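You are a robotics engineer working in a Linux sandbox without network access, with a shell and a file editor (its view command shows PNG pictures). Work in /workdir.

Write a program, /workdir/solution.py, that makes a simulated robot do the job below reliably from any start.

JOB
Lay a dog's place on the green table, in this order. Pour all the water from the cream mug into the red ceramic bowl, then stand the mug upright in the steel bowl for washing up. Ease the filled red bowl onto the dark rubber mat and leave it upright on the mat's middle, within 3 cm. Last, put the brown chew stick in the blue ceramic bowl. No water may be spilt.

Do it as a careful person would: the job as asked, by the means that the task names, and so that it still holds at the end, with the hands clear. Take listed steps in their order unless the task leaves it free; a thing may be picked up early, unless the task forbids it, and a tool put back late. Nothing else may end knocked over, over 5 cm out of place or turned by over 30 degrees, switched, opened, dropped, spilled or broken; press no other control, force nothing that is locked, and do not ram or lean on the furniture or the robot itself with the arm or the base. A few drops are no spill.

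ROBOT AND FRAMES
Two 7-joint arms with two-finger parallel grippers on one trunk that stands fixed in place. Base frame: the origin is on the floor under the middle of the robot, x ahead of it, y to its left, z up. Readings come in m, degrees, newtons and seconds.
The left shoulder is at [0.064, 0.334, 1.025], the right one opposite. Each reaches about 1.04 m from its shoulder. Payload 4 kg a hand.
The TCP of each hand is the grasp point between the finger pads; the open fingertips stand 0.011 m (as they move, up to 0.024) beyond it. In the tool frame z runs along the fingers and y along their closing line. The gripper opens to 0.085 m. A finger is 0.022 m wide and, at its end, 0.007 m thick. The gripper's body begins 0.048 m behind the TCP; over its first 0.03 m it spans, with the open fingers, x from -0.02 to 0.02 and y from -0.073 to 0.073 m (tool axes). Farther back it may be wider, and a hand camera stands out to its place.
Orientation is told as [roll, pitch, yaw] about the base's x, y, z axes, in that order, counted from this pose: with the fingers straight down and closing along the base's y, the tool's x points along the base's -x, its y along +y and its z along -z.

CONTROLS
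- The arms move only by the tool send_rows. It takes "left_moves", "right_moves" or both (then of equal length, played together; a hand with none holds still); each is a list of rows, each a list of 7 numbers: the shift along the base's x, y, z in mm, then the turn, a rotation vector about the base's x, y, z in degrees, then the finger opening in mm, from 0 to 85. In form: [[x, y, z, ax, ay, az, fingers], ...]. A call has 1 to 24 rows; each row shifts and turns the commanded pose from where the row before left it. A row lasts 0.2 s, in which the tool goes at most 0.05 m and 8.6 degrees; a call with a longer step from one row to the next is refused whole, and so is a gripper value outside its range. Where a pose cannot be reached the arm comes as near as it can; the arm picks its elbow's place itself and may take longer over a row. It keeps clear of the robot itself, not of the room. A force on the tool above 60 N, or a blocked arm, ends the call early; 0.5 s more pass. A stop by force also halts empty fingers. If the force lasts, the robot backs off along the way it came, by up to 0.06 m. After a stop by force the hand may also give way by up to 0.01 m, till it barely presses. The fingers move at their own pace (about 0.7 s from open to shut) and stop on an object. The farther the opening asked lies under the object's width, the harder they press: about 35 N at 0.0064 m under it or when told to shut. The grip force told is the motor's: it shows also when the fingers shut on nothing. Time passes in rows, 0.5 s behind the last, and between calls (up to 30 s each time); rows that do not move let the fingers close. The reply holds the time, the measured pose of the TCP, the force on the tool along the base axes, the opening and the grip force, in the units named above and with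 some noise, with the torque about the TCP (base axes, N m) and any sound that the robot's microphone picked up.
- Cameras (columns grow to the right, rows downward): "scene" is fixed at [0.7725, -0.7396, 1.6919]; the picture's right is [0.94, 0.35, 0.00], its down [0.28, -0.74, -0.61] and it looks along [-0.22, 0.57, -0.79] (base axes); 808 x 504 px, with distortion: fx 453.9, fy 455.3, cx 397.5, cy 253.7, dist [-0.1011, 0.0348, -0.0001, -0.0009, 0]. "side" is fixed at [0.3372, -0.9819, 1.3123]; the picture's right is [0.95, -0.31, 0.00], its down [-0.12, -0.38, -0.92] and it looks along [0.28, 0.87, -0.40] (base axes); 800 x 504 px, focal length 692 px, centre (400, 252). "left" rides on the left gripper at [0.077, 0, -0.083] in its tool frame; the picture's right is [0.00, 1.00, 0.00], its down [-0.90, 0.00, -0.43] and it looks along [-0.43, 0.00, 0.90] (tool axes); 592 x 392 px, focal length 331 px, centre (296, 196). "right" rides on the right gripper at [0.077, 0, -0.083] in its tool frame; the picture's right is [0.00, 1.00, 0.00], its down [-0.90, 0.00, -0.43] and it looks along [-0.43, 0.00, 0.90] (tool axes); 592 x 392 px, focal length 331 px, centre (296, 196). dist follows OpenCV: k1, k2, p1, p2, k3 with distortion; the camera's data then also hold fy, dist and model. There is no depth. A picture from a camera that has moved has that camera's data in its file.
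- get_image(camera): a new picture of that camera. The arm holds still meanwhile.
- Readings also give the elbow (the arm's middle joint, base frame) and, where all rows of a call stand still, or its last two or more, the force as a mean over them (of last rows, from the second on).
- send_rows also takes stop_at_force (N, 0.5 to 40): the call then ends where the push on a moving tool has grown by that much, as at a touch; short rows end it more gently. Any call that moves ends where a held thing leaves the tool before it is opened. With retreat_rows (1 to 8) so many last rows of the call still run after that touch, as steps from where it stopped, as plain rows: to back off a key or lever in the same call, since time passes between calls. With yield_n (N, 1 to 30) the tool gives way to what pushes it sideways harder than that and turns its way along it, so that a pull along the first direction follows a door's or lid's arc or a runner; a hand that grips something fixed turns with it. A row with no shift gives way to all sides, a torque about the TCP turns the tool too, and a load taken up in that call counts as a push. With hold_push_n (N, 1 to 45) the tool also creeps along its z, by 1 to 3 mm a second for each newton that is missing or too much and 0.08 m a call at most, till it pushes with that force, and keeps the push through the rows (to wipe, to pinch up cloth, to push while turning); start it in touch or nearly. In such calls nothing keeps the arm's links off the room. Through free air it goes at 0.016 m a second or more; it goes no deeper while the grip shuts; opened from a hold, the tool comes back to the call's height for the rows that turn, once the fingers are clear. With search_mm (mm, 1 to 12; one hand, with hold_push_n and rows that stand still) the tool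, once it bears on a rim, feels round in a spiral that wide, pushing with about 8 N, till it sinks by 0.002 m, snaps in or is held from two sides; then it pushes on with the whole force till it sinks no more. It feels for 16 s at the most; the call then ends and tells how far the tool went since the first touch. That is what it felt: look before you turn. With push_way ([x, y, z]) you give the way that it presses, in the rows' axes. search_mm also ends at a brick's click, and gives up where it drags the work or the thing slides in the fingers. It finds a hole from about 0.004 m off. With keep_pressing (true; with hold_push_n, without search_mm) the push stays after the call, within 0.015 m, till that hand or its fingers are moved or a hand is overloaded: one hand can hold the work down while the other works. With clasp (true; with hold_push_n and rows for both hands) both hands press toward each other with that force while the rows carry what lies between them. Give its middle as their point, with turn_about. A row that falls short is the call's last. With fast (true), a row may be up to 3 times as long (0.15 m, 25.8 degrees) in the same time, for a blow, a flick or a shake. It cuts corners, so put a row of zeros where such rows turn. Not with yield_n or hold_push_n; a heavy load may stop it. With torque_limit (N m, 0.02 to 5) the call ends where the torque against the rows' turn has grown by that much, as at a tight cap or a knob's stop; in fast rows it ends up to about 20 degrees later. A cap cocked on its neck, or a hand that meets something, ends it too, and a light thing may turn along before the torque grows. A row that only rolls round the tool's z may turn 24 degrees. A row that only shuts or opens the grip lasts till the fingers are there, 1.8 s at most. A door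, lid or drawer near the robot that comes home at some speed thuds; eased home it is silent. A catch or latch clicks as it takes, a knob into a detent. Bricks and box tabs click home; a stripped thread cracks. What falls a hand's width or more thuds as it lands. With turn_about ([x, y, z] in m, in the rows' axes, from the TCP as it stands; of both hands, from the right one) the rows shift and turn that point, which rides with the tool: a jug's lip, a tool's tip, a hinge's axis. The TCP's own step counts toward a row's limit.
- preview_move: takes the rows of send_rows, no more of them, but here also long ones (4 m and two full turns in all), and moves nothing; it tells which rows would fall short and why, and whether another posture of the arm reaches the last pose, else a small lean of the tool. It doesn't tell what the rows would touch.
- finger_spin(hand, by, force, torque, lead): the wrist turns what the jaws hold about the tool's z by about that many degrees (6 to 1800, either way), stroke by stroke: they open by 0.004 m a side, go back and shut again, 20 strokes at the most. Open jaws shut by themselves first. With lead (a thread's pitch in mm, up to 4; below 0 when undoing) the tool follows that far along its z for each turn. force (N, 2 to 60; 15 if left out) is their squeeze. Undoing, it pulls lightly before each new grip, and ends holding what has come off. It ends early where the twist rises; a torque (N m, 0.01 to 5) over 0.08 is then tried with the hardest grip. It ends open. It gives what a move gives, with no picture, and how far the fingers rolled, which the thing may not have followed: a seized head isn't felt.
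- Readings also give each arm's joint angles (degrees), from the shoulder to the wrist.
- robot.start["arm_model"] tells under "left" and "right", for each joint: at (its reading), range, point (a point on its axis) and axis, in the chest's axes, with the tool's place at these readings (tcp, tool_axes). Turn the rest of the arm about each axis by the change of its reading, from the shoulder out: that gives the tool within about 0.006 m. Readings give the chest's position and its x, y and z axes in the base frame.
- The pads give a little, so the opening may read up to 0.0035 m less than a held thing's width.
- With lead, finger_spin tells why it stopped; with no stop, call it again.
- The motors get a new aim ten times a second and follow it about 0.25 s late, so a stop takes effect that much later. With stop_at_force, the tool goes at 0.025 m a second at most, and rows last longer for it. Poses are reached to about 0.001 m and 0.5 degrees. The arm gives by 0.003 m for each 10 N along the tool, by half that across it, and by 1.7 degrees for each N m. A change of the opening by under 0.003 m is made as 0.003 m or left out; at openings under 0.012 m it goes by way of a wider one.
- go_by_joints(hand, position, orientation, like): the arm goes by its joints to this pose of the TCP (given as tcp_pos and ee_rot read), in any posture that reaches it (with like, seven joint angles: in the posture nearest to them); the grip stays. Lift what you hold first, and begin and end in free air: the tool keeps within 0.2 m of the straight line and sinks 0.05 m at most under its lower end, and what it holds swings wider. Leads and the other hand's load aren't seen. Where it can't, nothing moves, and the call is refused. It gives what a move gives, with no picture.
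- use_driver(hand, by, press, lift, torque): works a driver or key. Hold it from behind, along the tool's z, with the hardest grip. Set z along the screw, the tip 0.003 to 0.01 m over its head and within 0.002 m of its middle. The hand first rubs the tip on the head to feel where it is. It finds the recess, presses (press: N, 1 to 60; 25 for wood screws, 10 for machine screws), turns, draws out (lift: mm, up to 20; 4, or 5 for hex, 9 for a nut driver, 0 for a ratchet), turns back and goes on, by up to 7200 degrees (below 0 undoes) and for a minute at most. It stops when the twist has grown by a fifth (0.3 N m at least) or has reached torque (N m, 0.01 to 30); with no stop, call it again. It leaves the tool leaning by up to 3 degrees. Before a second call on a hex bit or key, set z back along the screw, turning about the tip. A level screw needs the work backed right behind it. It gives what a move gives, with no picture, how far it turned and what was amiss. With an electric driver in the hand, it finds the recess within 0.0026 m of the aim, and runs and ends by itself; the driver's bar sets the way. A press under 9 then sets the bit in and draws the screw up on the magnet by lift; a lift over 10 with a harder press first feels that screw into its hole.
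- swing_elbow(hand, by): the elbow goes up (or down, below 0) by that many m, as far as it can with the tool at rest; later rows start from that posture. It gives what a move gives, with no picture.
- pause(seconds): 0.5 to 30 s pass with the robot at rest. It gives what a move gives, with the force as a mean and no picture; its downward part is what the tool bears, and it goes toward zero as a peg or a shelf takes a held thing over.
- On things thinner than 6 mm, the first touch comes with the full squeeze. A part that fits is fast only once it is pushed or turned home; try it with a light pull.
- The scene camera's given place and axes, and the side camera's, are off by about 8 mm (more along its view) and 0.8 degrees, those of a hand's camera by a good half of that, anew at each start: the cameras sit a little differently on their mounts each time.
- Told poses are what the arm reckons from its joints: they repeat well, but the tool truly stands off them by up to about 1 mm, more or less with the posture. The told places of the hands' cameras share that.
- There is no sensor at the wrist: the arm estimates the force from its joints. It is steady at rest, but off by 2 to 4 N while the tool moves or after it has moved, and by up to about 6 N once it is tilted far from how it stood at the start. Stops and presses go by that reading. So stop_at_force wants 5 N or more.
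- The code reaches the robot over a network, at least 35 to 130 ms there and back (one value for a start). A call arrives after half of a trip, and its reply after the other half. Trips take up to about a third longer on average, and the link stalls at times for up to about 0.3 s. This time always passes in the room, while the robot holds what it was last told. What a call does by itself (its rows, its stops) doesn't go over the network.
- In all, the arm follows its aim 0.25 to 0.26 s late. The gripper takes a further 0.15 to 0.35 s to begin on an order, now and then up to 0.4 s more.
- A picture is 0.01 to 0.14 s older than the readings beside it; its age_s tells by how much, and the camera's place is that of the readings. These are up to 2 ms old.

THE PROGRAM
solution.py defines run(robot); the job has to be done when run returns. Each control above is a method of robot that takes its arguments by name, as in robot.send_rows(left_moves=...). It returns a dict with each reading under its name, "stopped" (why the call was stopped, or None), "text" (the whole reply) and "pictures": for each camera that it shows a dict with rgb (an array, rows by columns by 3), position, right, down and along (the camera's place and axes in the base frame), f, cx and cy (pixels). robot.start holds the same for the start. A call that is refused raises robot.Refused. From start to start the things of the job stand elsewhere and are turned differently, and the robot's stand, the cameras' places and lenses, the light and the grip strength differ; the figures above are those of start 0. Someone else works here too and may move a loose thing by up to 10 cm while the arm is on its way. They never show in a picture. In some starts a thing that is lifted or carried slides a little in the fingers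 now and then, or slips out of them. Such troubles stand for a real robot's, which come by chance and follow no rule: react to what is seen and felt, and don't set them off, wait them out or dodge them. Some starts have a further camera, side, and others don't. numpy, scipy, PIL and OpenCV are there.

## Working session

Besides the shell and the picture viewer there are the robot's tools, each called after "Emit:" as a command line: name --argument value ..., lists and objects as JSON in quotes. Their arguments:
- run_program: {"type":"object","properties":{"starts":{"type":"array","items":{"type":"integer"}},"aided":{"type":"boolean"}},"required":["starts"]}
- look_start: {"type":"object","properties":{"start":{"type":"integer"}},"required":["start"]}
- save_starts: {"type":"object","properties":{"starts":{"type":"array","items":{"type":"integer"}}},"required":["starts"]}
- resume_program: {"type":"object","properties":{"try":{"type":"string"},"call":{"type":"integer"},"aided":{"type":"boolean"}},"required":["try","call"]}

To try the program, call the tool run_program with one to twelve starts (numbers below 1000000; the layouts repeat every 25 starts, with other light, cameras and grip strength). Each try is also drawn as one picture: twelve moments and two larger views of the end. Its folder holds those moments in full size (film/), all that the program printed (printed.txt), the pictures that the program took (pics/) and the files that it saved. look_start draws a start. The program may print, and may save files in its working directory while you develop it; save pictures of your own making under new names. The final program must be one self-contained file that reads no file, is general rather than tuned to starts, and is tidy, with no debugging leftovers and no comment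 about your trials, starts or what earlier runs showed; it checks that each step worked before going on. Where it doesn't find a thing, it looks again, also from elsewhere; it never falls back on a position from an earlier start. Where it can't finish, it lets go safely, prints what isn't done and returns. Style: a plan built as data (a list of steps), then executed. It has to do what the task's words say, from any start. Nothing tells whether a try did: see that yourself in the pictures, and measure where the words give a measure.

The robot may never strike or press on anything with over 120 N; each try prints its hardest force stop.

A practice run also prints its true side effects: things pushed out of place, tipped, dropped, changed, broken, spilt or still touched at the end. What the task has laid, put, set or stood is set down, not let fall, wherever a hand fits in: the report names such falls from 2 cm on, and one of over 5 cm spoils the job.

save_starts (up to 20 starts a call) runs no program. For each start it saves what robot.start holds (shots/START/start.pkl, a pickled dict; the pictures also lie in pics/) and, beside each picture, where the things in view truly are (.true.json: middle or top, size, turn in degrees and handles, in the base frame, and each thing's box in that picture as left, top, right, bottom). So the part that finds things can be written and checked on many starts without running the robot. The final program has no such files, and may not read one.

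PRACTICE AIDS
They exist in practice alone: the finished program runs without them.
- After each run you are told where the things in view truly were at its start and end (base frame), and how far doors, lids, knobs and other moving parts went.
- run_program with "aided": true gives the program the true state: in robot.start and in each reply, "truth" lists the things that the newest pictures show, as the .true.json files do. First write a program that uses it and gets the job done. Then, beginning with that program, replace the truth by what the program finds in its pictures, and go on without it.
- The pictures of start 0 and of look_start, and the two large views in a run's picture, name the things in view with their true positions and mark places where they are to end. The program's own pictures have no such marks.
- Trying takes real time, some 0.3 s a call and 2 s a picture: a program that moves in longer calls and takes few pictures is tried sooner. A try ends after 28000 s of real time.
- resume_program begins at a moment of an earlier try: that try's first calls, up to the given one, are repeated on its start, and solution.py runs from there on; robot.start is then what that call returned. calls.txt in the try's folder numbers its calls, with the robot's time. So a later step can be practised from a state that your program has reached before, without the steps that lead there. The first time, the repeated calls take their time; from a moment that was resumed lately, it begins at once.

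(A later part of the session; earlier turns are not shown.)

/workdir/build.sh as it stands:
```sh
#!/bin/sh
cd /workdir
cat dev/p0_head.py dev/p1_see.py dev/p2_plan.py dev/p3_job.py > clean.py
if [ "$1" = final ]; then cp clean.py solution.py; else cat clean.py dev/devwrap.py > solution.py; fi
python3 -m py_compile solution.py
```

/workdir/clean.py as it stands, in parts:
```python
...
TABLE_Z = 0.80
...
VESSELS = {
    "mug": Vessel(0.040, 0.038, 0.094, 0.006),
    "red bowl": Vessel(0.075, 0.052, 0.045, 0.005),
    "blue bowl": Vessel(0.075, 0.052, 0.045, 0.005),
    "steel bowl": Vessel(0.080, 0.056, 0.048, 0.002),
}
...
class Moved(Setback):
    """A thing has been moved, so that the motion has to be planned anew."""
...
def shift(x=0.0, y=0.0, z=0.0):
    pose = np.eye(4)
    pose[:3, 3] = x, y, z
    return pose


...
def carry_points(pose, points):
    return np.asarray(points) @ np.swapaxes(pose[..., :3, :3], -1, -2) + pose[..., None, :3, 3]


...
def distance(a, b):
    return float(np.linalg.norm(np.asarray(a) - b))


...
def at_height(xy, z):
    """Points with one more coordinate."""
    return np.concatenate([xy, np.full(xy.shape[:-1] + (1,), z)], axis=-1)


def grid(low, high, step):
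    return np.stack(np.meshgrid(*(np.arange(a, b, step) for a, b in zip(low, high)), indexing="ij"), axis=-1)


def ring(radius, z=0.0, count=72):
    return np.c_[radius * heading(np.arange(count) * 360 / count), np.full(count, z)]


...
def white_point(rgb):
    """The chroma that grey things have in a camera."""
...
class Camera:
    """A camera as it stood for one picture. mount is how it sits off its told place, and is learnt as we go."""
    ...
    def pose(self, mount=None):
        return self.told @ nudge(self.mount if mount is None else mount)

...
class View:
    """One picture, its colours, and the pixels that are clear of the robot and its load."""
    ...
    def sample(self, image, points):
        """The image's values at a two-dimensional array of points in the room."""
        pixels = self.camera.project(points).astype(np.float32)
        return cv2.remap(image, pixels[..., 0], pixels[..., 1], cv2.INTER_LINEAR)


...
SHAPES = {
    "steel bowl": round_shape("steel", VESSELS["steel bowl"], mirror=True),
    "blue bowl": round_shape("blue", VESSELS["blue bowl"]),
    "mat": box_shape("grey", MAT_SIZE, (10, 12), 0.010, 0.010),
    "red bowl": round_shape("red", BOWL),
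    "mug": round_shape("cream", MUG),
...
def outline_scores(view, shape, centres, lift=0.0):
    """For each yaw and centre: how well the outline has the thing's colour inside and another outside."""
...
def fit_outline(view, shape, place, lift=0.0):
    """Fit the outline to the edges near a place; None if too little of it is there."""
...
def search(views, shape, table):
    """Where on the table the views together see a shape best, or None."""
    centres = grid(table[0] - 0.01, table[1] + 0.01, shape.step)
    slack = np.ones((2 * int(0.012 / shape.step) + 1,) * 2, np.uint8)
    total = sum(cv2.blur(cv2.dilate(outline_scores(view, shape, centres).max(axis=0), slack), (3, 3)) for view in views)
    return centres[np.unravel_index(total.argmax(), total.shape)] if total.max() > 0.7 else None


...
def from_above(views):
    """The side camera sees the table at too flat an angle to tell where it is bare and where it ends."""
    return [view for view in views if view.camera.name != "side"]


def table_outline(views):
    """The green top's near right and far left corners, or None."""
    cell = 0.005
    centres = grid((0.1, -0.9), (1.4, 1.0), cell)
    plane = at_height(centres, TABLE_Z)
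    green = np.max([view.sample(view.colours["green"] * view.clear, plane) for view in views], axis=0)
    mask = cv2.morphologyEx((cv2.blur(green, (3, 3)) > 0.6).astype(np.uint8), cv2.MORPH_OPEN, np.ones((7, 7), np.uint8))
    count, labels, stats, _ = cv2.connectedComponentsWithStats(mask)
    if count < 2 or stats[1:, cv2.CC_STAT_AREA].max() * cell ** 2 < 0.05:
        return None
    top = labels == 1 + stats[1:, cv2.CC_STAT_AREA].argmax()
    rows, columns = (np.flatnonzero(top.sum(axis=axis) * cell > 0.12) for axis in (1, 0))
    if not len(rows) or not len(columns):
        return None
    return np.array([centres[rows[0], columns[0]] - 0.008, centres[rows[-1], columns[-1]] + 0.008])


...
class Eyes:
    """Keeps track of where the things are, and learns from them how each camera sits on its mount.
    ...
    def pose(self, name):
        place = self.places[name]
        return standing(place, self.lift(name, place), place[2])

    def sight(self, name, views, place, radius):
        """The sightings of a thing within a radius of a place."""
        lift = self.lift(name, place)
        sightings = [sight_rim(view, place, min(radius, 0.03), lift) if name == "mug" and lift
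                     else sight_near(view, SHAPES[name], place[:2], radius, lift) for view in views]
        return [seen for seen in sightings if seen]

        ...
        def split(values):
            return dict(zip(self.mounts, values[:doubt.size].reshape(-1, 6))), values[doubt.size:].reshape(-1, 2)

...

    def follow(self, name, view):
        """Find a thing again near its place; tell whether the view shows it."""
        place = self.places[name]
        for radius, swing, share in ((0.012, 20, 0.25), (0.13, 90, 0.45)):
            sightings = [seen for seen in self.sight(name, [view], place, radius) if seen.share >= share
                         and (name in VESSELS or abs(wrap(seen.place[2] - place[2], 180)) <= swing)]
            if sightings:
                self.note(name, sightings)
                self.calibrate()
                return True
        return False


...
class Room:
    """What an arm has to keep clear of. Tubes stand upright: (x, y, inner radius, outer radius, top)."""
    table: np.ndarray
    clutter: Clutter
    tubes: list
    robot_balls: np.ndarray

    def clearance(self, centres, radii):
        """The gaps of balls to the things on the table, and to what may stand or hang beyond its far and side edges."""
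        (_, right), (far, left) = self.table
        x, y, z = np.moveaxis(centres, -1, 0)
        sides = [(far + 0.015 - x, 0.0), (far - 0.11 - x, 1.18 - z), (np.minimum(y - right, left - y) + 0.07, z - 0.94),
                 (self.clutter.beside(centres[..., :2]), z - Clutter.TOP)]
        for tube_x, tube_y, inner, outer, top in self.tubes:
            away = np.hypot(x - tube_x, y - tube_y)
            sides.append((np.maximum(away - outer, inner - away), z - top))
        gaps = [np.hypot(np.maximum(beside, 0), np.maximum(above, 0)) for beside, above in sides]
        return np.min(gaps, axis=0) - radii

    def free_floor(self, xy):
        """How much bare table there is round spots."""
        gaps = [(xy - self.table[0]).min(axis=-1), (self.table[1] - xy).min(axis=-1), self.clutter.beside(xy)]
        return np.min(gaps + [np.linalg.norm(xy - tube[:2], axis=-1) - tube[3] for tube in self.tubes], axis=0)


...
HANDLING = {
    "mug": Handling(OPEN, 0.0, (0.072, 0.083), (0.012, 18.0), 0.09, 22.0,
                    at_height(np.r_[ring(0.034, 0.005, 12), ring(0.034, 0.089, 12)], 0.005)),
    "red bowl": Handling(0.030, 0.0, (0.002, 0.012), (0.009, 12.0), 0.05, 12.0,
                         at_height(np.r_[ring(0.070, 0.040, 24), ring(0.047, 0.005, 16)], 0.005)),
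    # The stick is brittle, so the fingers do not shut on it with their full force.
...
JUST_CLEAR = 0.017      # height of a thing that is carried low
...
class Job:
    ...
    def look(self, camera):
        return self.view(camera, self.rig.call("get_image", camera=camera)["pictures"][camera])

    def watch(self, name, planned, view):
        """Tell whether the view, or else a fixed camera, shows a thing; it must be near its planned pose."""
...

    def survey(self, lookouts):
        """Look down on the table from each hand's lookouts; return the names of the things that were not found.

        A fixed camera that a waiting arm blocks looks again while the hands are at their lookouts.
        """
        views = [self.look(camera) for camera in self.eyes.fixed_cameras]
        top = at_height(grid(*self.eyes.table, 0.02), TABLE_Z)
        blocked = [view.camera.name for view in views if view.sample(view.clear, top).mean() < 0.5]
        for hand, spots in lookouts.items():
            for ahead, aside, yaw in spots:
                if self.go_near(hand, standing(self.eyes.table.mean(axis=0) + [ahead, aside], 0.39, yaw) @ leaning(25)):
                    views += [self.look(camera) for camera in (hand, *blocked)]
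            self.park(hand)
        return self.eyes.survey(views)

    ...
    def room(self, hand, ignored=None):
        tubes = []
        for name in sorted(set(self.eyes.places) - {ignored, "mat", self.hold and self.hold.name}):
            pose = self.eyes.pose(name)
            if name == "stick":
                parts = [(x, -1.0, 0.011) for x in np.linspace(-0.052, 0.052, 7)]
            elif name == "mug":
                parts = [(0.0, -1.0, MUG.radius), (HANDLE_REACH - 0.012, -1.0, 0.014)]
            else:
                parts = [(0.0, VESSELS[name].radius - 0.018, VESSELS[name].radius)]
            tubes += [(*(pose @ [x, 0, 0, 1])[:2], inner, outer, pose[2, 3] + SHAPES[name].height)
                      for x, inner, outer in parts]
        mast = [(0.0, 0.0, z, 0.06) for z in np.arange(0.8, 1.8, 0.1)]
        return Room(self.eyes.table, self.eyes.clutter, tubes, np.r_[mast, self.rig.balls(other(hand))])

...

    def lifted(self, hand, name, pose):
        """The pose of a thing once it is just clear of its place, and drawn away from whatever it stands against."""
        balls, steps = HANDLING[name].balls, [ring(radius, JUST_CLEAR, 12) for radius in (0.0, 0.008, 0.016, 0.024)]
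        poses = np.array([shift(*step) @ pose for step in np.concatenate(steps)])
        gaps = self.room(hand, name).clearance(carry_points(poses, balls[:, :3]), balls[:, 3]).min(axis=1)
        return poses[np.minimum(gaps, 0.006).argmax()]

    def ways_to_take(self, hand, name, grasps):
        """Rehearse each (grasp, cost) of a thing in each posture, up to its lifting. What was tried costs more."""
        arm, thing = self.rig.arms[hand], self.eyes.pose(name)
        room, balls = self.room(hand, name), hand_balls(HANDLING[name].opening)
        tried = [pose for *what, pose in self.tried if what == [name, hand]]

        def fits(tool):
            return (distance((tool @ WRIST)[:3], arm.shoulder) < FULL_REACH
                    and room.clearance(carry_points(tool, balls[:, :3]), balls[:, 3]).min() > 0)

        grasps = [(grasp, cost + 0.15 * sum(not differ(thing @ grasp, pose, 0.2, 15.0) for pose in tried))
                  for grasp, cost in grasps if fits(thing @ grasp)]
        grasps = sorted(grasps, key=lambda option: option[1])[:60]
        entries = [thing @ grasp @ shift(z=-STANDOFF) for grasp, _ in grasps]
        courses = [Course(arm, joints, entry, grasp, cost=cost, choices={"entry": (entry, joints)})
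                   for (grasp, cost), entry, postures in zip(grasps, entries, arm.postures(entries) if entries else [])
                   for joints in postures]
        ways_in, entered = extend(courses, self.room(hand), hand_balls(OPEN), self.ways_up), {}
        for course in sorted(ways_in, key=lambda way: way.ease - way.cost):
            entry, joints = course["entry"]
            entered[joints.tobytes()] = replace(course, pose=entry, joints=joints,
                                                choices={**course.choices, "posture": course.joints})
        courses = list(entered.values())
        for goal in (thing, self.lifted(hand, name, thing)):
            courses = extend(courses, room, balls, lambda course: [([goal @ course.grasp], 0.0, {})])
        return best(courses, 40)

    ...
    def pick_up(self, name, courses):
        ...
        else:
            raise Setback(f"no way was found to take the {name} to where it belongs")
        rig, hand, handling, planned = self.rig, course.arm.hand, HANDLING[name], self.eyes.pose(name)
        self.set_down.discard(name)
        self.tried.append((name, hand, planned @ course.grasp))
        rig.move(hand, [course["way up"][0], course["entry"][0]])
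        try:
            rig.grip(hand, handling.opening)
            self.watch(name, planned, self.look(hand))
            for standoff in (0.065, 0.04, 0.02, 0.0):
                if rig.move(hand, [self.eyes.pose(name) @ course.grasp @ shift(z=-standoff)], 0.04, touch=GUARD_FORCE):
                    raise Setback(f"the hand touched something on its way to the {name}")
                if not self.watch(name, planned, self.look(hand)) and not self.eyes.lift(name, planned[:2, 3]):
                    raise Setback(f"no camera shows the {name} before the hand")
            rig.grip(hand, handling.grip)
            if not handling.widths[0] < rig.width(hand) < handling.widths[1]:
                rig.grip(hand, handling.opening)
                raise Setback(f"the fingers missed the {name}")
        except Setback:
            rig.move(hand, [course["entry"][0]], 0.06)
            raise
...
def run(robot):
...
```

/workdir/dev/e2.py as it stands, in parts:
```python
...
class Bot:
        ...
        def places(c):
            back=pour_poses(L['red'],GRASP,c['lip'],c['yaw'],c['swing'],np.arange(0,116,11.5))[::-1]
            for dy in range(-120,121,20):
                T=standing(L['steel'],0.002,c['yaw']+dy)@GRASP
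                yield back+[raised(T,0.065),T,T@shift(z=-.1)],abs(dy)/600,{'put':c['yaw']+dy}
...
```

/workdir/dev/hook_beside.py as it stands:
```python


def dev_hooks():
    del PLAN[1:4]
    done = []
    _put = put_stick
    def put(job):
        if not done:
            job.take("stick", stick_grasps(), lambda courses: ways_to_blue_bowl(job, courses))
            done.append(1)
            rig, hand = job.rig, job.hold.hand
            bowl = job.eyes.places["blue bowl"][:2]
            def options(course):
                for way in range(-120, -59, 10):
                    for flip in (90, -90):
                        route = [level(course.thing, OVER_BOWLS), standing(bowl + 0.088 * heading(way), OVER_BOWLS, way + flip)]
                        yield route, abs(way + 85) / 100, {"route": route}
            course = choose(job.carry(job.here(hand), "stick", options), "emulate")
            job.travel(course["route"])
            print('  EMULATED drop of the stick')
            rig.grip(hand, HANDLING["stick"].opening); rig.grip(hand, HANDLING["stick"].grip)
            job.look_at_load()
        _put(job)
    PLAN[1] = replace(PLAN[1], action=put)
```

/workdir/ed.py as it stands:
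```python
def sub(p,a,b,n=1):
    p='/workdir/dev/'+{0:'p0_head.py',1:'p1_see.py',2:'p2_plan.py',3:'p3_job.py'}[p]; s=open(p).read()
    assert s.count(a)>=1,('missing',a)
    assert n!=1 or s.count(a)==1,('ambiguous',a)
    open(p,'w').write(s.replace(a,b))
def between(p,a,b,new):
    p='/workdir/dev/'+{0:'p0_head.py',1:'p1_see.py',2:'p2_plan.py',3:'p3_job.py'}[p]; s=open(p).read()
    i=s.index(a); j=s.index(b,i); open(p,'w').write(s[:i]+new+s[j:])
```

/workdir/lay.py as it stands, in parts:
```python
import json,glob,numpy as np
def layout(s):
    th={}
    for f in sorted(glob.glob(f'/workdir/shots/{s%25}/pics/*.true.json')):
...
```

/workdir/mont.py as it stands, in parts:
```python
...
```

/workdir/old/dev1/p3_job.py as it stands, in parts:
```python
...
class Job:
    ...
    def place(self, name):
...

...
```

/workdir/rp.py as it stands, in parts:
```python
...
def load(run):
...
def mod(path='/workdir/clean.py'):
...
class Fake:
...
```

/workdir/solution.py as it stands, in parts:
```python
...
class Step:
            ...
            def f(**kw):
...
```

View /workdir/v/a.png

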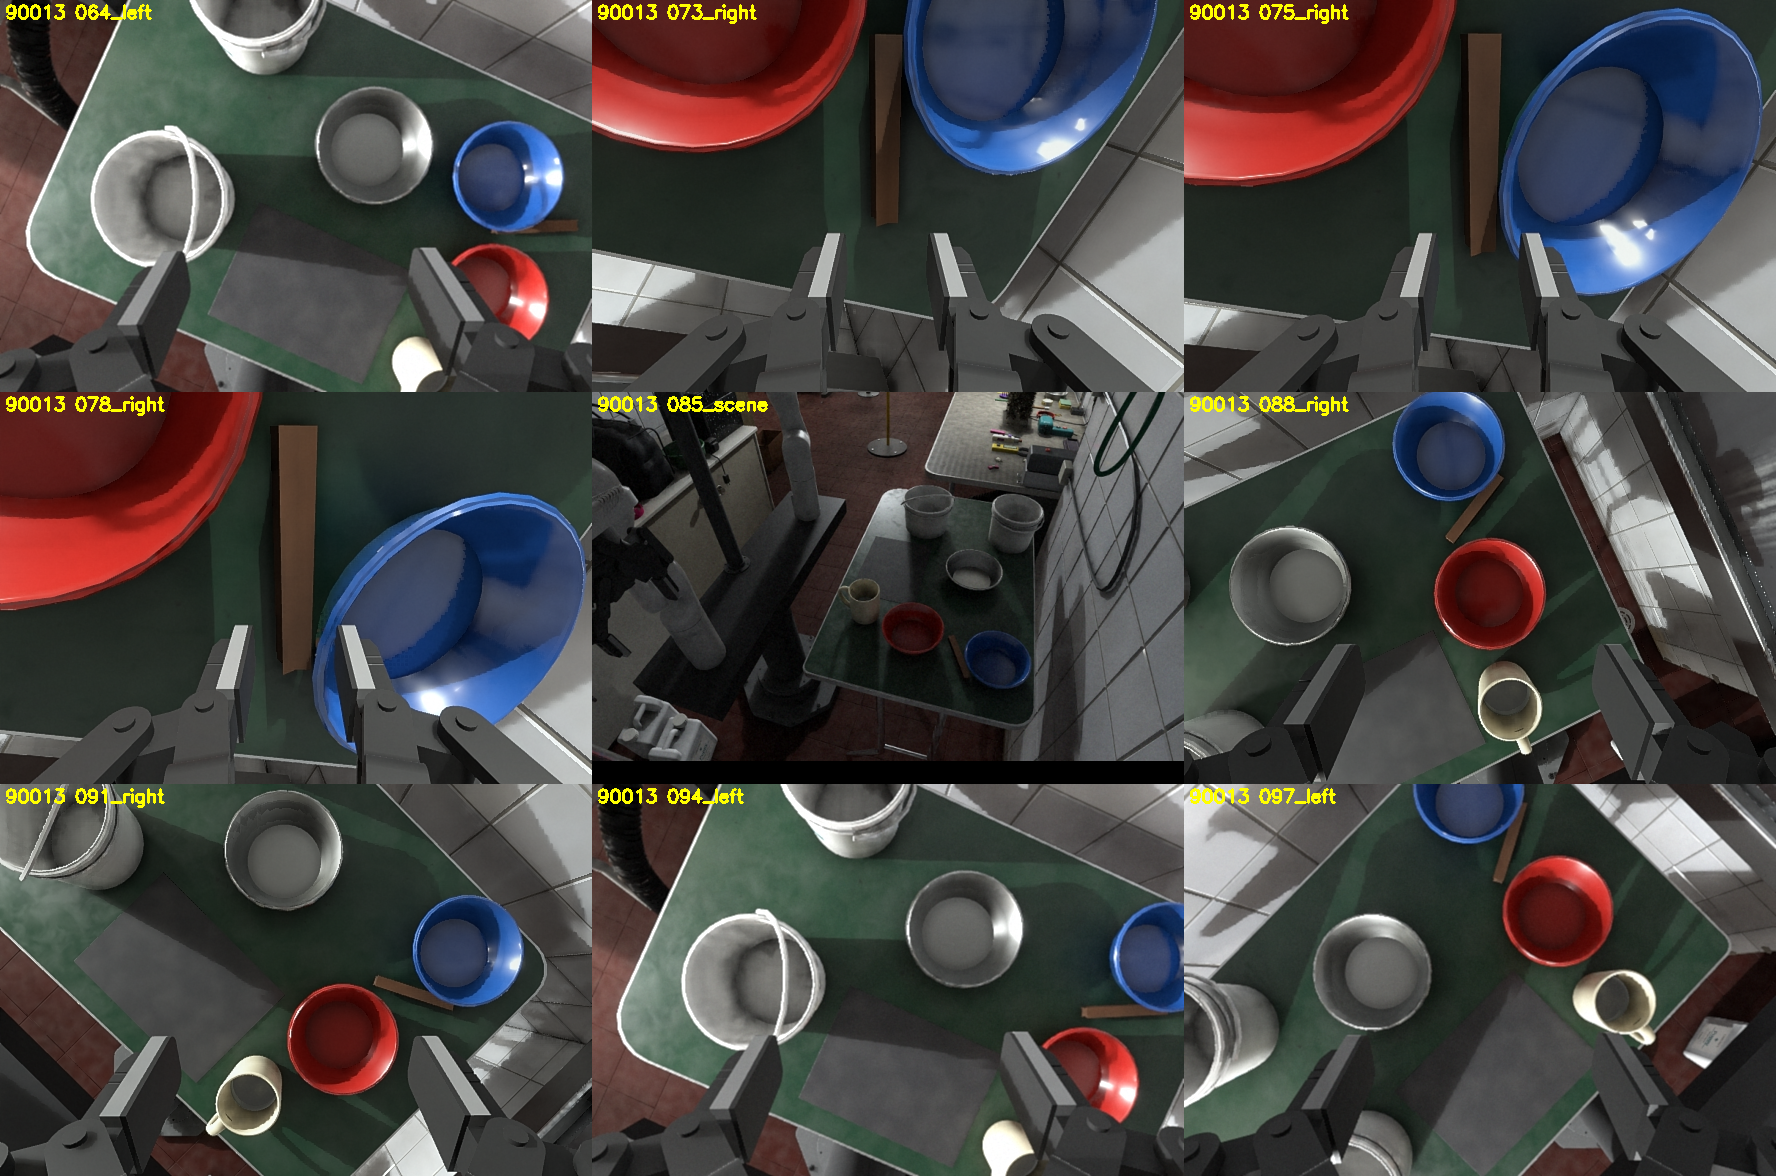

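```bash
cd /workdir && cat > t12.py <<'EOF'
import rp,rp2,glob,io,contextlib,numpy as np
m=rp2.mod('/workdir/clean.py')
L=rp.load('51_90013')
exec(open('dev/hook_beside.py').read(),m.__dict__); m.dev_hooks()
loc=m.Eyes.locate
def locate(s,name,views):
    r=loc(s,name,views)
    if name=='blue bowl':
        print('  blue',len(r),[(x.camera.name,np.round(x.place[:2],3).tolist(),round(x.share,2)) for x in r],m.search(views,m.SHAPES[name],s.table),np.round(s.table,2).tolist(),s.fallen)
        if not r:
            for v in views:
                c=m.grid(np.array([.76,-.22]),np.array([.82,-.16]),.005); sc=m.outline_scores(v,m.SHAPES[name],c); print('     ',v.camera.name,sc.max().round(2),m.fit_outline(v,m.SHAPES[name],(.788,-.195,0)))
    return r
m.Eyes.locate=locate
sv=m.Eyes.survey
def survey(s,views):
    r=sv(s,views); print('  missing',r,{k:np.round(v,3).tolist() for k,v in s.mounts.items()}); return r
m.Eyes.survey=survey
try: m.run(rp.Fake(L))
except rp.End as e: print(e)
EOF
python3 t12.py
```

```text
look over the table with the hands clear
  blue 5 [('scene', [0.762, -0.114], np.float64(1.0)), ('right', [0.744, -0.104], np.float64(1.0)), ('right', [0.739, -0.103], np.float64(1.0)), ('left', [0.742, -0.098], np.float64(1.0)), ('left', [0.74, -0.103], np.float64(1.0))] [ 0.747 -0.103] [[0.33, -0.34], [0.91, 0.5]] set()
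  missing [] {'scene': [-0.005, -0.005, 0.013, 0.002, -0.012, -0.01], 'right': [-0.001, -0.0, -0.003, -0.001, 0.009, -0.005], 'left': [-0.003, 0.002, -0.009, 0.003, 0.007, 0.007], 'side': [-0.0, 0.0, -0.0, 0.0, 0.0, 0.0]}
put the stick in the blue bowl
  EMULATED drop of the stick
  setback: the stick has slipped out of the fingers
look over the table with the hands clear
  blue 5 [('scene', [0.743, -0.106], np.float64(0.94)), ('right', [0.742, -0.107], np.float64(1.0)), ('right', [0.742, -0.106], np.float64(1.0)), ('left', [0.743, -0.106], np.float64(1.0)), ('left', [0.743, -0.106], np.float64(1.0))] [ 0.737 -0.108] [[0.33, -0.33], [0.89, 0.51]] {'stick'}
  missing [] {'scene': [-0.005, -0.003, 0.012, 0.004, -0.012, -0.009], 'right': [-0.0, -0.001, -0.004, -0.003, 0.009, -0.002], 'left': [-0.003, 0.002, -0.01, 0.004, 0.007, 0.009], 'side': [0.0, -0.0, 0.0, -0.0, 0.0, -0.0]}
put the stick in the blue bowl
  setback: the hand touched something on its way to the stick
look over the table with the hands clear
  blue 0 [] None [[0.33, -0.14], [0.89, 0.51]] {'stick'}
      scene 0.75 Sighting(camera=<sol.Camera object at 0x7f7f834120d0>, place=array([ 0.78782991, -0.19495383,  0.        ]), z=0.8450000000000001, spread=np.float64(0.0006612720777205174), share=np.float64(0.9583333333333334))
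      side 0.07 None
      right 0.83 Sighting(camera=<sol.Camera object at 0x7f7f834127d0>, place=array([ 0.78645016, -0.19452931,  0.        ]), z=0.8450000000000001, spread=np.float64(0.0005273826496054398), share=np.float64(0.8333333333333334))
      right 0.91 Sighting(camera=<sol.Camera object at 0x7f7f83412ad0>, place=array([ 0.7868427 , -0.19413722,  0.        ]), z=0.8450000000000001, spread=np.float64(0.00045203820455663816), share=np.float64(0.9791666666666666))
      left 0.57 Sighting(camera=<sol.Camera object at 0x7f7f83411f50>, place=array([ 0.78747495, -0.19439386,  0.        ]), z=0.8450000000000001, spread=np.float64(0.0015056097983655672), share=np.float64(0.5833333333333334))
      left 0.55 Sighting(camera=<sol.Camera object at 0x7f7f83412950>, place=array([ 0.78665249, -0.19358916,  0.        ]), z=0.8450000000000001, spread=np.float64(0.0012578245000566708), share=np.float64(0.5208333333333334))
  missing ['blue bowl'] {'scene': [-0.008, -0.004, 0.014, 0.002, -0.009, -0.008], 'right': [-0.0, -0.0, -0.004, -0.002, 0.008, -0.002], 'left': [-0.003, 0.002, -0.009, 0.004, 0.007, 0.01], 'side': [0.0, 0.0, 0.0, 0.0, -0.0, -0.0]}
  blue 0 [] None [[0.33, -0.14], [0.89, 0.51]] {'stick'}
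      scene 0.77 Sighting(camera=<sol.Camera object at 0x7f7f83411ed0>, place=array([ 0.78809385, -0.1950505 ,  0.        ]), z=0.8450000000000001, spread=np.float64(0.000642358240486679), share=np.float64(0.9583333333333334))
      side 0.1 None
      right 0.39 Sighting(camera=<sol.Camera object at 0x7f7f83412250>, place=array([ 0.78390907, -0.19246691,  0.        ]), z=0.8450000000000001, spread=np.float64(0.002333819470260151), share=np.float64(0.3958333333333333))
      right 0.96 Sighting(camera=<sol.Camera object at 0x7f7f83412c50>, place=array([ 0.78777034, -0.19442337,  0.        ]), z=0.8450000000000001, spread=np.float64(0.00047201719890061156), share=np.float64(0.9583333333333334))
      left 0.35 Sighting(camera=<sol.Camera object at 0x7f7f83412750>, place=array([ 0.78507379, -0.19254578,  0.        ]), z=0.8450000000000001, spread=np.float64(0.0022000076951224153), share=np.float64(0.3333333333333333))
      left 0.53 Sighting(camera=<sol.Camera object at 0x7f7f83411dd0>, place=array([ 0.78801575, -0.19373451,  0.        ]), z=0.8450000000000001, spread=np.float64(0.001129091584764213), share=np.float64(0.6041666666666666))
  missing ['blue bowl'] {'scene': [-0.008, -0.003, 0.012, 0.004, -0.008, -0.008], 'right': [-0.0, 0.001, -0.004, 0.001, 0.009, -0.002], 'left': [-0.003, 0.002, -0.01, 0.003, 0.007, 0.009], 'side': [0.0, -0.0, -0.0, 0.0, -0.0, -0.0]}
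  blue 0 [] None [[0.33, -0.14], [0.89, 0.51]] {'stick'}
      scene 0.73 Sighting(camera=<sol.Camera object at 0x7f7f834120d0>, place=array([ 0.78805167, -0.19545027,  0.        ]), z=0.8450000000000001, spread=np.float64(0.0006379456816376211), share=np.float64(0.9166666666666666))
      side 0.1 None
      right 0.51 Sighting(camera=<sol.Camera object at 0x7f7f83413bd0>, place=array([ 0.78669683, -0.19408124,  0.        ]), z=0.8450000000000001, spread=np.float64(0.0014730088765026327), share=np.float64(0.4791666666666667))
      right 0.26 Sighting(camera=<sol.Camera object at 0x7f7f83412fd0>, place=array([ 0.78799128, -0.19034673,  0.        ]), z=0.8450000000000001, spread=np.float64(0.00298504649857074), share=np.float64(0.2708333333333333))
      left 0.0 None
      left 0.0 None
  missing ['blue bowl'] {'scene': [-0.004, 0.0, 0.011, 0.007, -0.013, -0.009], 'right': [-0.0, 0.001, -0.005, 0.001, 0.008, -0.002], 'left': [-0.003, 0.003, -0.01, 0.004, 0.007, 0.009], 'side': [-0.0, 0.0, 0.0, -0.0, 0.0, 0.0]}
giving up: tipped over or nowhere to be seen: blue bowl
not done: put the stick in the blue bowl
```

```bash
cd /workdir && ls runs/051_start90010/pics | grep png | tr '\n' ' '; python3 - <<'EOF'
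import rp,numpy as np
L=rp.load('51_90010')
for i in list(range(53,68))+list(range(83,98))+list(range(114,135)):
    n,k,r=L[i]
    if n=='send_rows':
        h='left' if 'left_moves' in k else 'right'
        print(i,h,r[h+'_tcp_pos'],r[h+'_ee_rot'],r[h+'_opening'],r[h+'_wrist_force'],(r['stopped'] or '')[:40])
EOF
```

```text
000_left.png 000_right.png 000_scene.png 000_side.png 005_scene.png 006_side.png 009_right.png 011_right.png 016_left.png 018_left.png 025_left.png 028_left.png 030_left.png 032_left.png 035_left.png 038_left.png 041_left.png 043_left.png 054_scene.png 055_side.png 058_right.png 060_right.png 064_left.png 067_left.png 073_right.png 076_right.png 078_right.png 080_right.png 083_right.png 091_scene.png 092_side.png 094_right.png 097_right.png 100_left.png 103_left.png 109_left.png 111_left.png 113_left.png 116_left.png 118_left.png 128_scene.png 129_side.png 131_right.png 133_right.png 137_left.png 139_left.png 145_right.png 147_right.png 149_right.png 151_right.png 154_right.png 157_right.png 159_right.png 168_scene.png 169_side.png 171_right.png 173_right.png 177_left.png 179_left.png 185_left.png 187_left.png 189_left.png 191_left.png 193_left.png 196_left.png 199_left.png 201_left.png 210_scene.png 211_side.png 213_right.png 215_right.png 218_left.png 221_left.png 54 right [0.7244, -0.0907, 0.907] [-35.9, 25.1, 150.1] 0.0853 [-0.6, 0.6, 1.2] 
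55 right [0.7242, -0.0903, 0.9068] [-35.9, 25.0, 150.1] 0.0325 [-0.6, 0.2, 0.8] 
57 right [0.7446, -0.0789, 0.8806] [-35.8, 25.0, 150.6] 0.0325 [-1.1, -0.4, 3.7] 
59 right [0.7593, -0.0698, 0.8627] [-35.8, 25.5, 150.2] 0.0325 [-0.7, 0.3, 0.8] 
61 right [0.7704, -0.0642, 0.8474] [-35.8, 25.1, 150.6] 0.0325 [-1.2, 0.9, 2.3] 
63 right [0.7838, -0.0564, 0.8336] [-35.8, 25.1, 150.6] 0.0325 [-0.1, -0.6, 2.5] 
65 right [0.7836, -0.0569, 0.8337] [-35.8, 25.1, 150.5] 0.0115 [0.9, -0.5, 2.7] 
66 right [0.7836, -0.0569, 0.8336] [-35.8, 25.1, 150.6] 0.0325 [0.8, -0.4, 2.2] 
67 right [0.7247, -0.0902, 0.9064] [-35.9, 25.1, 149.9] 0.0325 [0.9, 0.2, 1.5] 
84 left [0.7061, -0.0639, 0.8994] [-31.0, 37.5, 147.2] 0.0853 [-1.9, 1.7, 3.0] 
85 left [0.7059, -0.0639, 0.8991] [-31.0, 37.5, 147.2] 0.032 [-2.0, 1.6, 2.9] 
87 left [0.7313, -0.0589, 0.8755] [-31.0, 37.4, 146.7] 0.032 [-3.1, 0.5, 3.5] 
89 left [0.7492, -0.0544, 0.8577] [-30.6, 37.9, 147.0] 0.032 [-3.3, 0.4, 2.0] 
91 left [0.7636, -0.0523, 0.8439] [-31.2, 37.7, 146.6] 0.032 [-2.7, 1.0, 4.8] 
93 left [0.7777, -0.0483, 0.8315] [-31.2, 37.8, 147.1] 0.032 [-3.3, 0.1, 3.6] 
95 left [0.7776, -0.0485, 0.8328] [-31.0, 37.7, 147.2] 0.0155 [-2.7, 0.6, 3.2] 
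96 left [0.7729, -0.0568, 0.8415] [-30.9, 37.7, 147.2] 0.0095 [-1.1, 1.2, 0.2] stopped in row 7 (left hand): the held t
97 left [0.7729, -0.0568, 0.8415] [-30.9, 37.7, 147.3] 0.0315 [-1.2, 1.1, 0.1] 
115 right [0.7167, -0.0708, 0.9002] [-21.1, 40.0, 162.4] 0.0853 [-0.7, -0.3, 2.8] 
116 right [0.7166, -0.0708, 0.9001] [-21.0, 39.9, 162.4] 0.0325 [-0.5, -0.3, 2.8] 
118 right [0.7398, -0.0643, 0.8763] [-21.0, 39.9, 162.4] 0.0325 [-1.7, 0.2, 2.3] 
120 right [0.7575, -0.0593, 0.8578] [-21.0, 39.9, 161.8] 0.0325 [-1.3, 0.2, 1.5] 
122 right [0.7707, -0.0567, 0.843] [-21.1, 40.4, 161.8] 0.0325 [-0.7, -0.9, 1.6] 
124 right [0.7846, -0.0525, 0.8298] [-21.4, 39.9, 161.6] 0.0325 [-1.2, -0.1, 0.8] 
126 right [0.7845, -0.0525, 0.83] [-21.4, 40.0, 161.6] 0.0152 [-0.4, -0.3, 1.0] 
127 right [0.7848, -0.0689, 0.8467] [-21.4, 40.0, 161.6] 0.0152 [-1.2, 0.5, -0.5] 
129 right [0.7242, -0.1297, 0.8466] [-21.4, 40.0, 161.6] 0.0152 [-0.8, -0.2, 2.1] 
131 right [0.7246, -0.1287, 0.8396] [-21.4, 40.0, 161.6] 0.0152 [-1.4, -0.7, 3.8] 
132 right [0.7247, -0.1297, 0.83] [-21.5, 40.2, 161.5] 0.0152 [-0.9, -1.1, 7.4] 
133 right [0.7246, -0.1297, 0.8299] [-21.6, 40.2, 161.5] 0.0325 [-0.4, -0.8, 3.0] 
134 right [0.6555, -0.1463, 0.8975] [-21.6, 40.2, 161.5] 0.0325 [-0.3, 1.7, -0.7] 
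```

```bash
cd /workdir && python3 pv.py 3 1 051_90010:58,83,118,154 051_90000:58 051_90019:58; grep -h "sol" -c runs/051_start90000/printed.txt
```

```text
0
```

View /workdir/v/a.png

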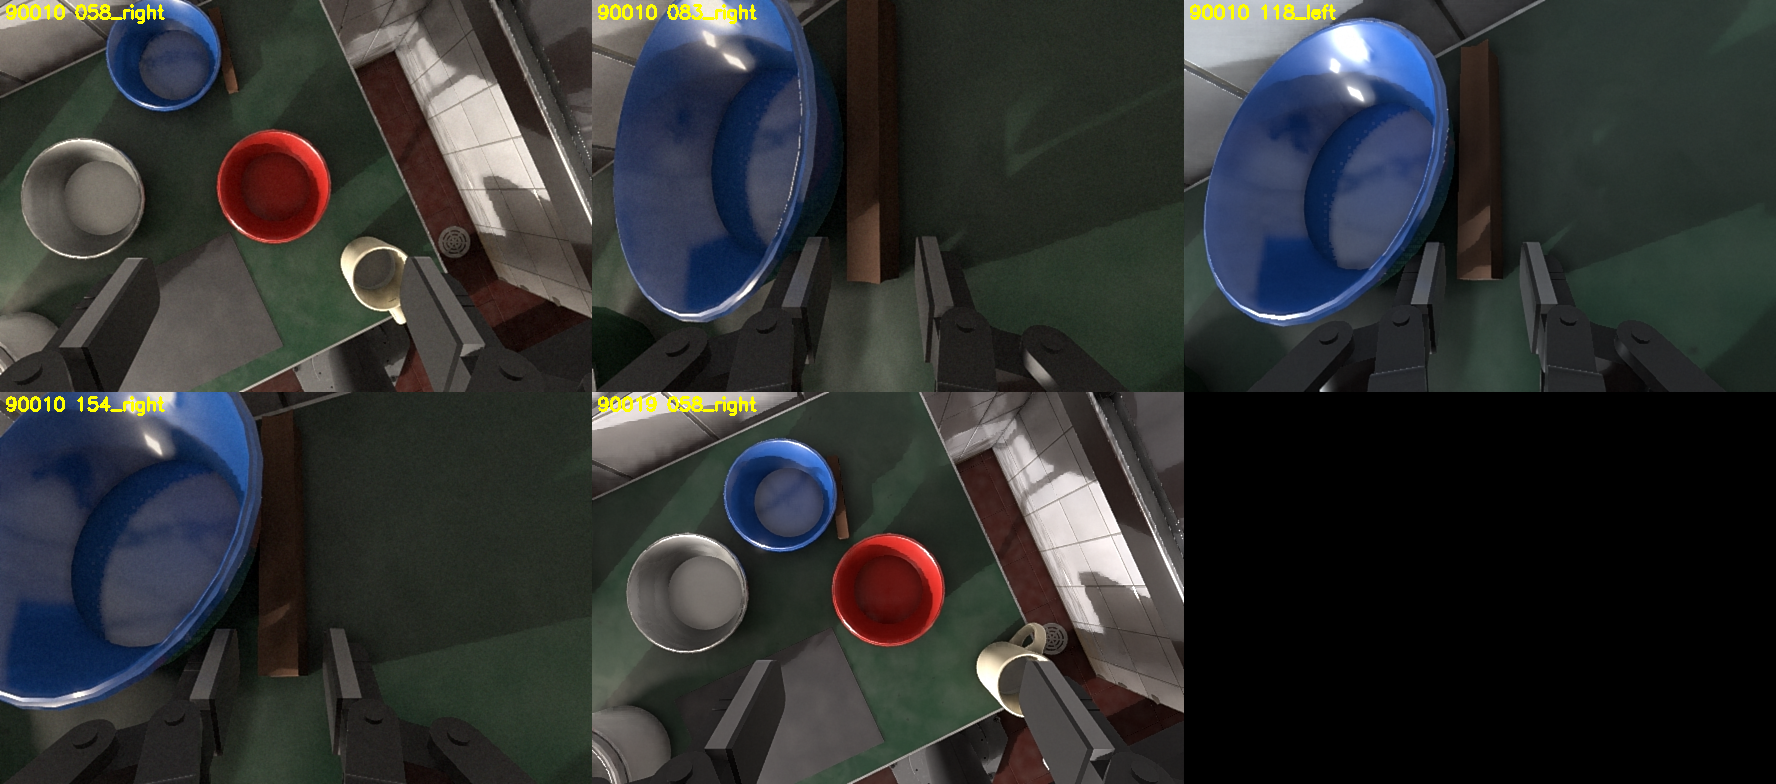

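```bash
cd /workdir && cp clean.py old/v7a.py && python3 - <<'EOF'
from ed import sub,between
sub(2,'''    """What an arm has to keep clear of. Tubes stand upright: (x, y, inner radius, outer radius, top)."""''',
'''    """What an arm has to keep clear of. Tubes stand upright: (x, y, inner radius, outer radius, top, flare)."""''')
sub(2,'''        for tube_x, tube_y, inner, outer, top in self.tubes:
            away = np.hypot(x - tube_x, y - tube_y)
            sides.append((np.maximum(away - outer, inner - away), z - top))
''','''        for tube_x, tube_y, inner, outer, top, flare in self.tubes:
            away = np.hypot(x - tube_x, y - tube_y)
            outside = (away - outer + flare * np.maximum(top - z, 0)) / np.hypot(1, flare)
            sides.append((np.maximum(outside, inner - away), z - top))
''')
sub(3,'''            pose = self.eyes.pose(name)
            if name == "stick":
''','''            pose, vessel = self.eyes.pose(name), VESSELS.get(name)
            flare = (vessel.radius - vessel.foot_radius) / vessel.height if vessel else 0.0
            if name == "stick":
''')
sub(3,'''                parts = [(0.0, VESSELS[name].radius - 0.018, VESSELS[name].radius)]
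            tubes += [(*(pose @ [x, 0, 0, 1])[:2], inner, outer, pose[2, 3] + SHAPES[name].height)
''','''                parts = [(0.0, vessel.radius - 0.018, vessel.radius)]
            tubes += [(*(pose @ [x, 0, 0, 1])[:2], inner, outer, pose[2, 3] + SHAPES[name].height, flare)
''')
sub(3,"at_height(np.r_[ring(0.034, 0.005, 12), ring(0.034, 0.089, 12)], 0.005)),","at_height(np.concatenate([ring(0.034, z, 12) for z in (0.005, 0.028, 0.089)]), 0.005)),")
sub(3,"at_height(np.r_[ring(0.070, 0.040, 24), ring(0.047, 0.005, 16)], 0.005)),","at_height(np.r_[ring(0.070, 0.040, 24), ring(0.060, 0.028, 24), ring(0.047, 0.005, 16)],\n                                   0.005)),")
between(3,'    def lifted(self','    def ways_to_take','''    def lifted(self, hand, name, pose):
        """The pose of a thing once it is just clear of its place, and drawn away from what it stands against."""
        balls = np.concatenate([HANDLING[name].balls + (0, 0, rise, 0) for rise in (0.0, 0.02)])
        poses = np.array([shift(*step) @ pose for radius in (0.0, 0.008, 0.016, 0.028)
                          for step in ring(radius, JUST_CLEAR, 12)])
        gaps = self.room(hand, name).clearance(carry_points(poses, balls[:, :3]), balls[:, 3]).min(axis=1)
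        return poses[np.minimum(gaps, 0.006).argmax()]

''')
between(1,'def table_outline(views):','    rows, columns =','''def table_outline(views):
    """The green top's near right and far left corners, or None. Things that stand in a row may cut the green apart."""
    cell = 0.005
    centres = grid((0.1, -0.9), (1.4, 1.0), cell)
    plane = at_height(centres, TABLE_Z)
    green = np.max([view.sample(view.colours["green"] * view.clear, plane) for view in views], axis=0)
    mask = cv2.morphologyEx((cv2.blur(green, (3, 3)) > 0.6).astype(np.uint8), cv2.MORPH_OPEN, np.ones((7, 7), np.uint8))
    _, labels = cv2.connectedComponents(cv2.dilate(mask, np.ones((21, 21), np.uint8)))
    areas = np.bincount(labels.ravel(), mask.ravel()) * cell ** 2
    if areas.max() < 0.05:
        return None
    top = mask * (labels == areas.argmax())
''')
sub(1,'''    def follow(self, name, view):
''','''    def shows_elsewhere(self, name, view):
        """Whether the view plainly shows a thing some way off its place."""
        place = self.places[name]
        return any(seen.share >= 0.45 and distance(seen.place[:2], place[:2]) > 0.015
                   for seen in self.sight(name, [view], place, 0.13))

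    def follow(self, name, view):
''')
sub(3,'''    def survey(self, lookouts):
''','''    def watch_approach(self, hand, name, planned):
        """Tell whether a camera shows the thing before the hand; no bowl may have been moved into the way."""
        view = self.look(hand)
        for bowl in ("red bowl", "blue bowl"):
            if bowl != name and self.eyes.shows_elsewhere(bowl, view):
                raise Moved(f"the {bowl} has been moved")
        return self.watch(name, planned, view)

    def survey(self, lookouts):
''')
sub(3,"            self.watch(name, planned, self.look(hand))\n","            self.watch_approach(hand, name, planned)\n")
sub(3,"if not self.watch(name, planned, self.look(hand)) and not","if not self.watch_approach(hand, name, planned) and not")
EOF
./build.sh final; awk 'length>120' solution.py
cat > t13.py <<'EOF'
# old vs new table outline on the surveys of all runs
import sys,glob,json,cv2,numpy as np
from rp2 import mod
old=mod('old/final_v6.py'); new=mod('clean.py')
def view(f,whites):
    cam=f.split('_')[-1][:-4]; p=json.load(open(f[:-4]+'.json')); rgb=cv2.imread(f)[...,::-1].copy()
    if cam not in whites: whites[cam]=new.white_point(rgb)
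    return new.View(new.Camera(cam,p,np.zeros(6)),rgb,whites[cam])
n=0
for d in sorted(glob.glob(sys.argv[1])):
    fs=sorted(glob.glob(d+'/pics/*.png')); names=[f.split('_')[-1][:-4] for f in fs]; wh={}
    sets=[fs[:4]]+[fs[i:i+6] for i in range(4,len(fs)) if names[i:i+6]==['scene','side','right','right','left','left']]
    for k,S in enumerate(sets[:2]+sets[3:4]):
        V=new.from_above([view(f,wh) for f in S]); a,b=old.table_outline(V),new.table_outline(V); n+=1
        if (a is None)!=(b is None) or (a is not None and np.abs(a-b).max()>0.006): print(d,k,None if a is None else np.round(a,2).tolist(),np.round(b,2).tolist(),flush=True)
print(n,'compared')
EOF
export OMP_NUM_THREADS=1 OPENBLAS_NUM_THREADS=1
timeout 550 python3 t13.py 'runs/0[45]*' > /tmp/a.txt 2>&1 & timeout 550 python3 t13.py 'runs/03*' > /tmp/b.txt 2>&1; wait; cat /tmp/a.txt /tmp/b.txt
```

```text
runs/041_start50111 0 [[0.38, -0.27], [0.93, 0.34]] [[0.37, -0.27], [0.93, 0.5]]
runs/041_start50319 0 [[0.37, -0.22], [0.93, 0.59]] [[0.37, -0.22], [0.93, 0.61]]
runs/041_start50801 0 [[0.36, -0.24], [0.91, 0.61]] [[0.34, -0.24], [0.91, 0.61]]
runs/042_start50111 0 [[0.38, -0.26], [0.72, 0.02]] [[0.37, -0.26], [0.93, 0.53]]
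runs/042_start50111 1 [[0.38, -0.26], [0.94, 0.34]] [[0.37, -0.26], [0.94, 0.45]]
runs/043_start60512 0 [[0.31, -0.23], [0.87, 0.55]] [[0.31, -0.23], [0.87, 0.62]]
runs/046_start70304 0 [[0.37, -0.24], [0.94, 0.57]] [[0.37, -0.24], [0.94, 0.59]]
runs/046_start70510 0 [[0.37, -0.23], [0.94, 0.61]] [[0.37, -0.23], [0.94, 0.62]]
runs/046_start70611 0 [[0.39, -0.26], [0.94, 0.36]] [[0.37, -0.26], [0.94, 0.58]]
runs/046_start70611 1 [[0.38, -0.26], [0.94, 0.59]] [[0.37, -0.26], [0.94, 0.59]]
runs/048_start80207 0 [[0.34, -0.38], [0.93, 0.45]] [[0.34, -0.38], [0.93, 0.46]]
runs/048_start80512 0 [[0.31, -0.24], [0.88, 0.54]] [[0.31, -0.24], [0.88, 0.61]]
runs/048_start80613 0 [[0.32, -0.34], [0.89, 0.49]] [[0.32, -0.34], [0.89, 0.52]]
runs/050_start80818 0 [[0.55, -0.33], [0.86, 0.07]] [[0.32, -0.33], [0.86, 0.5]]
runs/051_start90020 0 [[0.39, -0.29], [0.96, 0.56]] [[0.39, -0.29], [0.96, 0.58]]
141 compared
runs/034_start40020 0 [[0.39, -0.29], [0.95, 0.54]] [[0.39, -0.29], [0.95, 0.56]]
runs/034_start40414 0 [[0.36, -0.12], [0.93, 0.66]] [[0.36, -0.12], [0.93, 0.68]]
runs/034_start41011 0 [[0.39, -0.26], [0.94, 0.34]] [[0.37, -0.26], [0.94, 0.58]]
runs/035_start41011 0 [[0.39, -0.26], [0.94, 0.34]] [[0.37, -0.26], [0.94, 0.58]]
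runs/038_start50111 0 [[0.38, -0.27], [0.93, 0.34]] [[0.37, -0.27], [0.93, 0.5]]
runs/038_start50319 0 [[0.37, -0.22], [0.93, 0.59]] [[0.37, -0.22], [0.93, 0.61]]
runs/038_start50416 0 [[0.34, -0.23], [0.93, 0.49]] [[0.34, -0.23], [0.93, 0.61]]
runs/038_start50801 0 [[0.36, -0.24], [0.91, 0.61]] [[0.34, -0.24], [0.91, 0.61]]
86 compared
```

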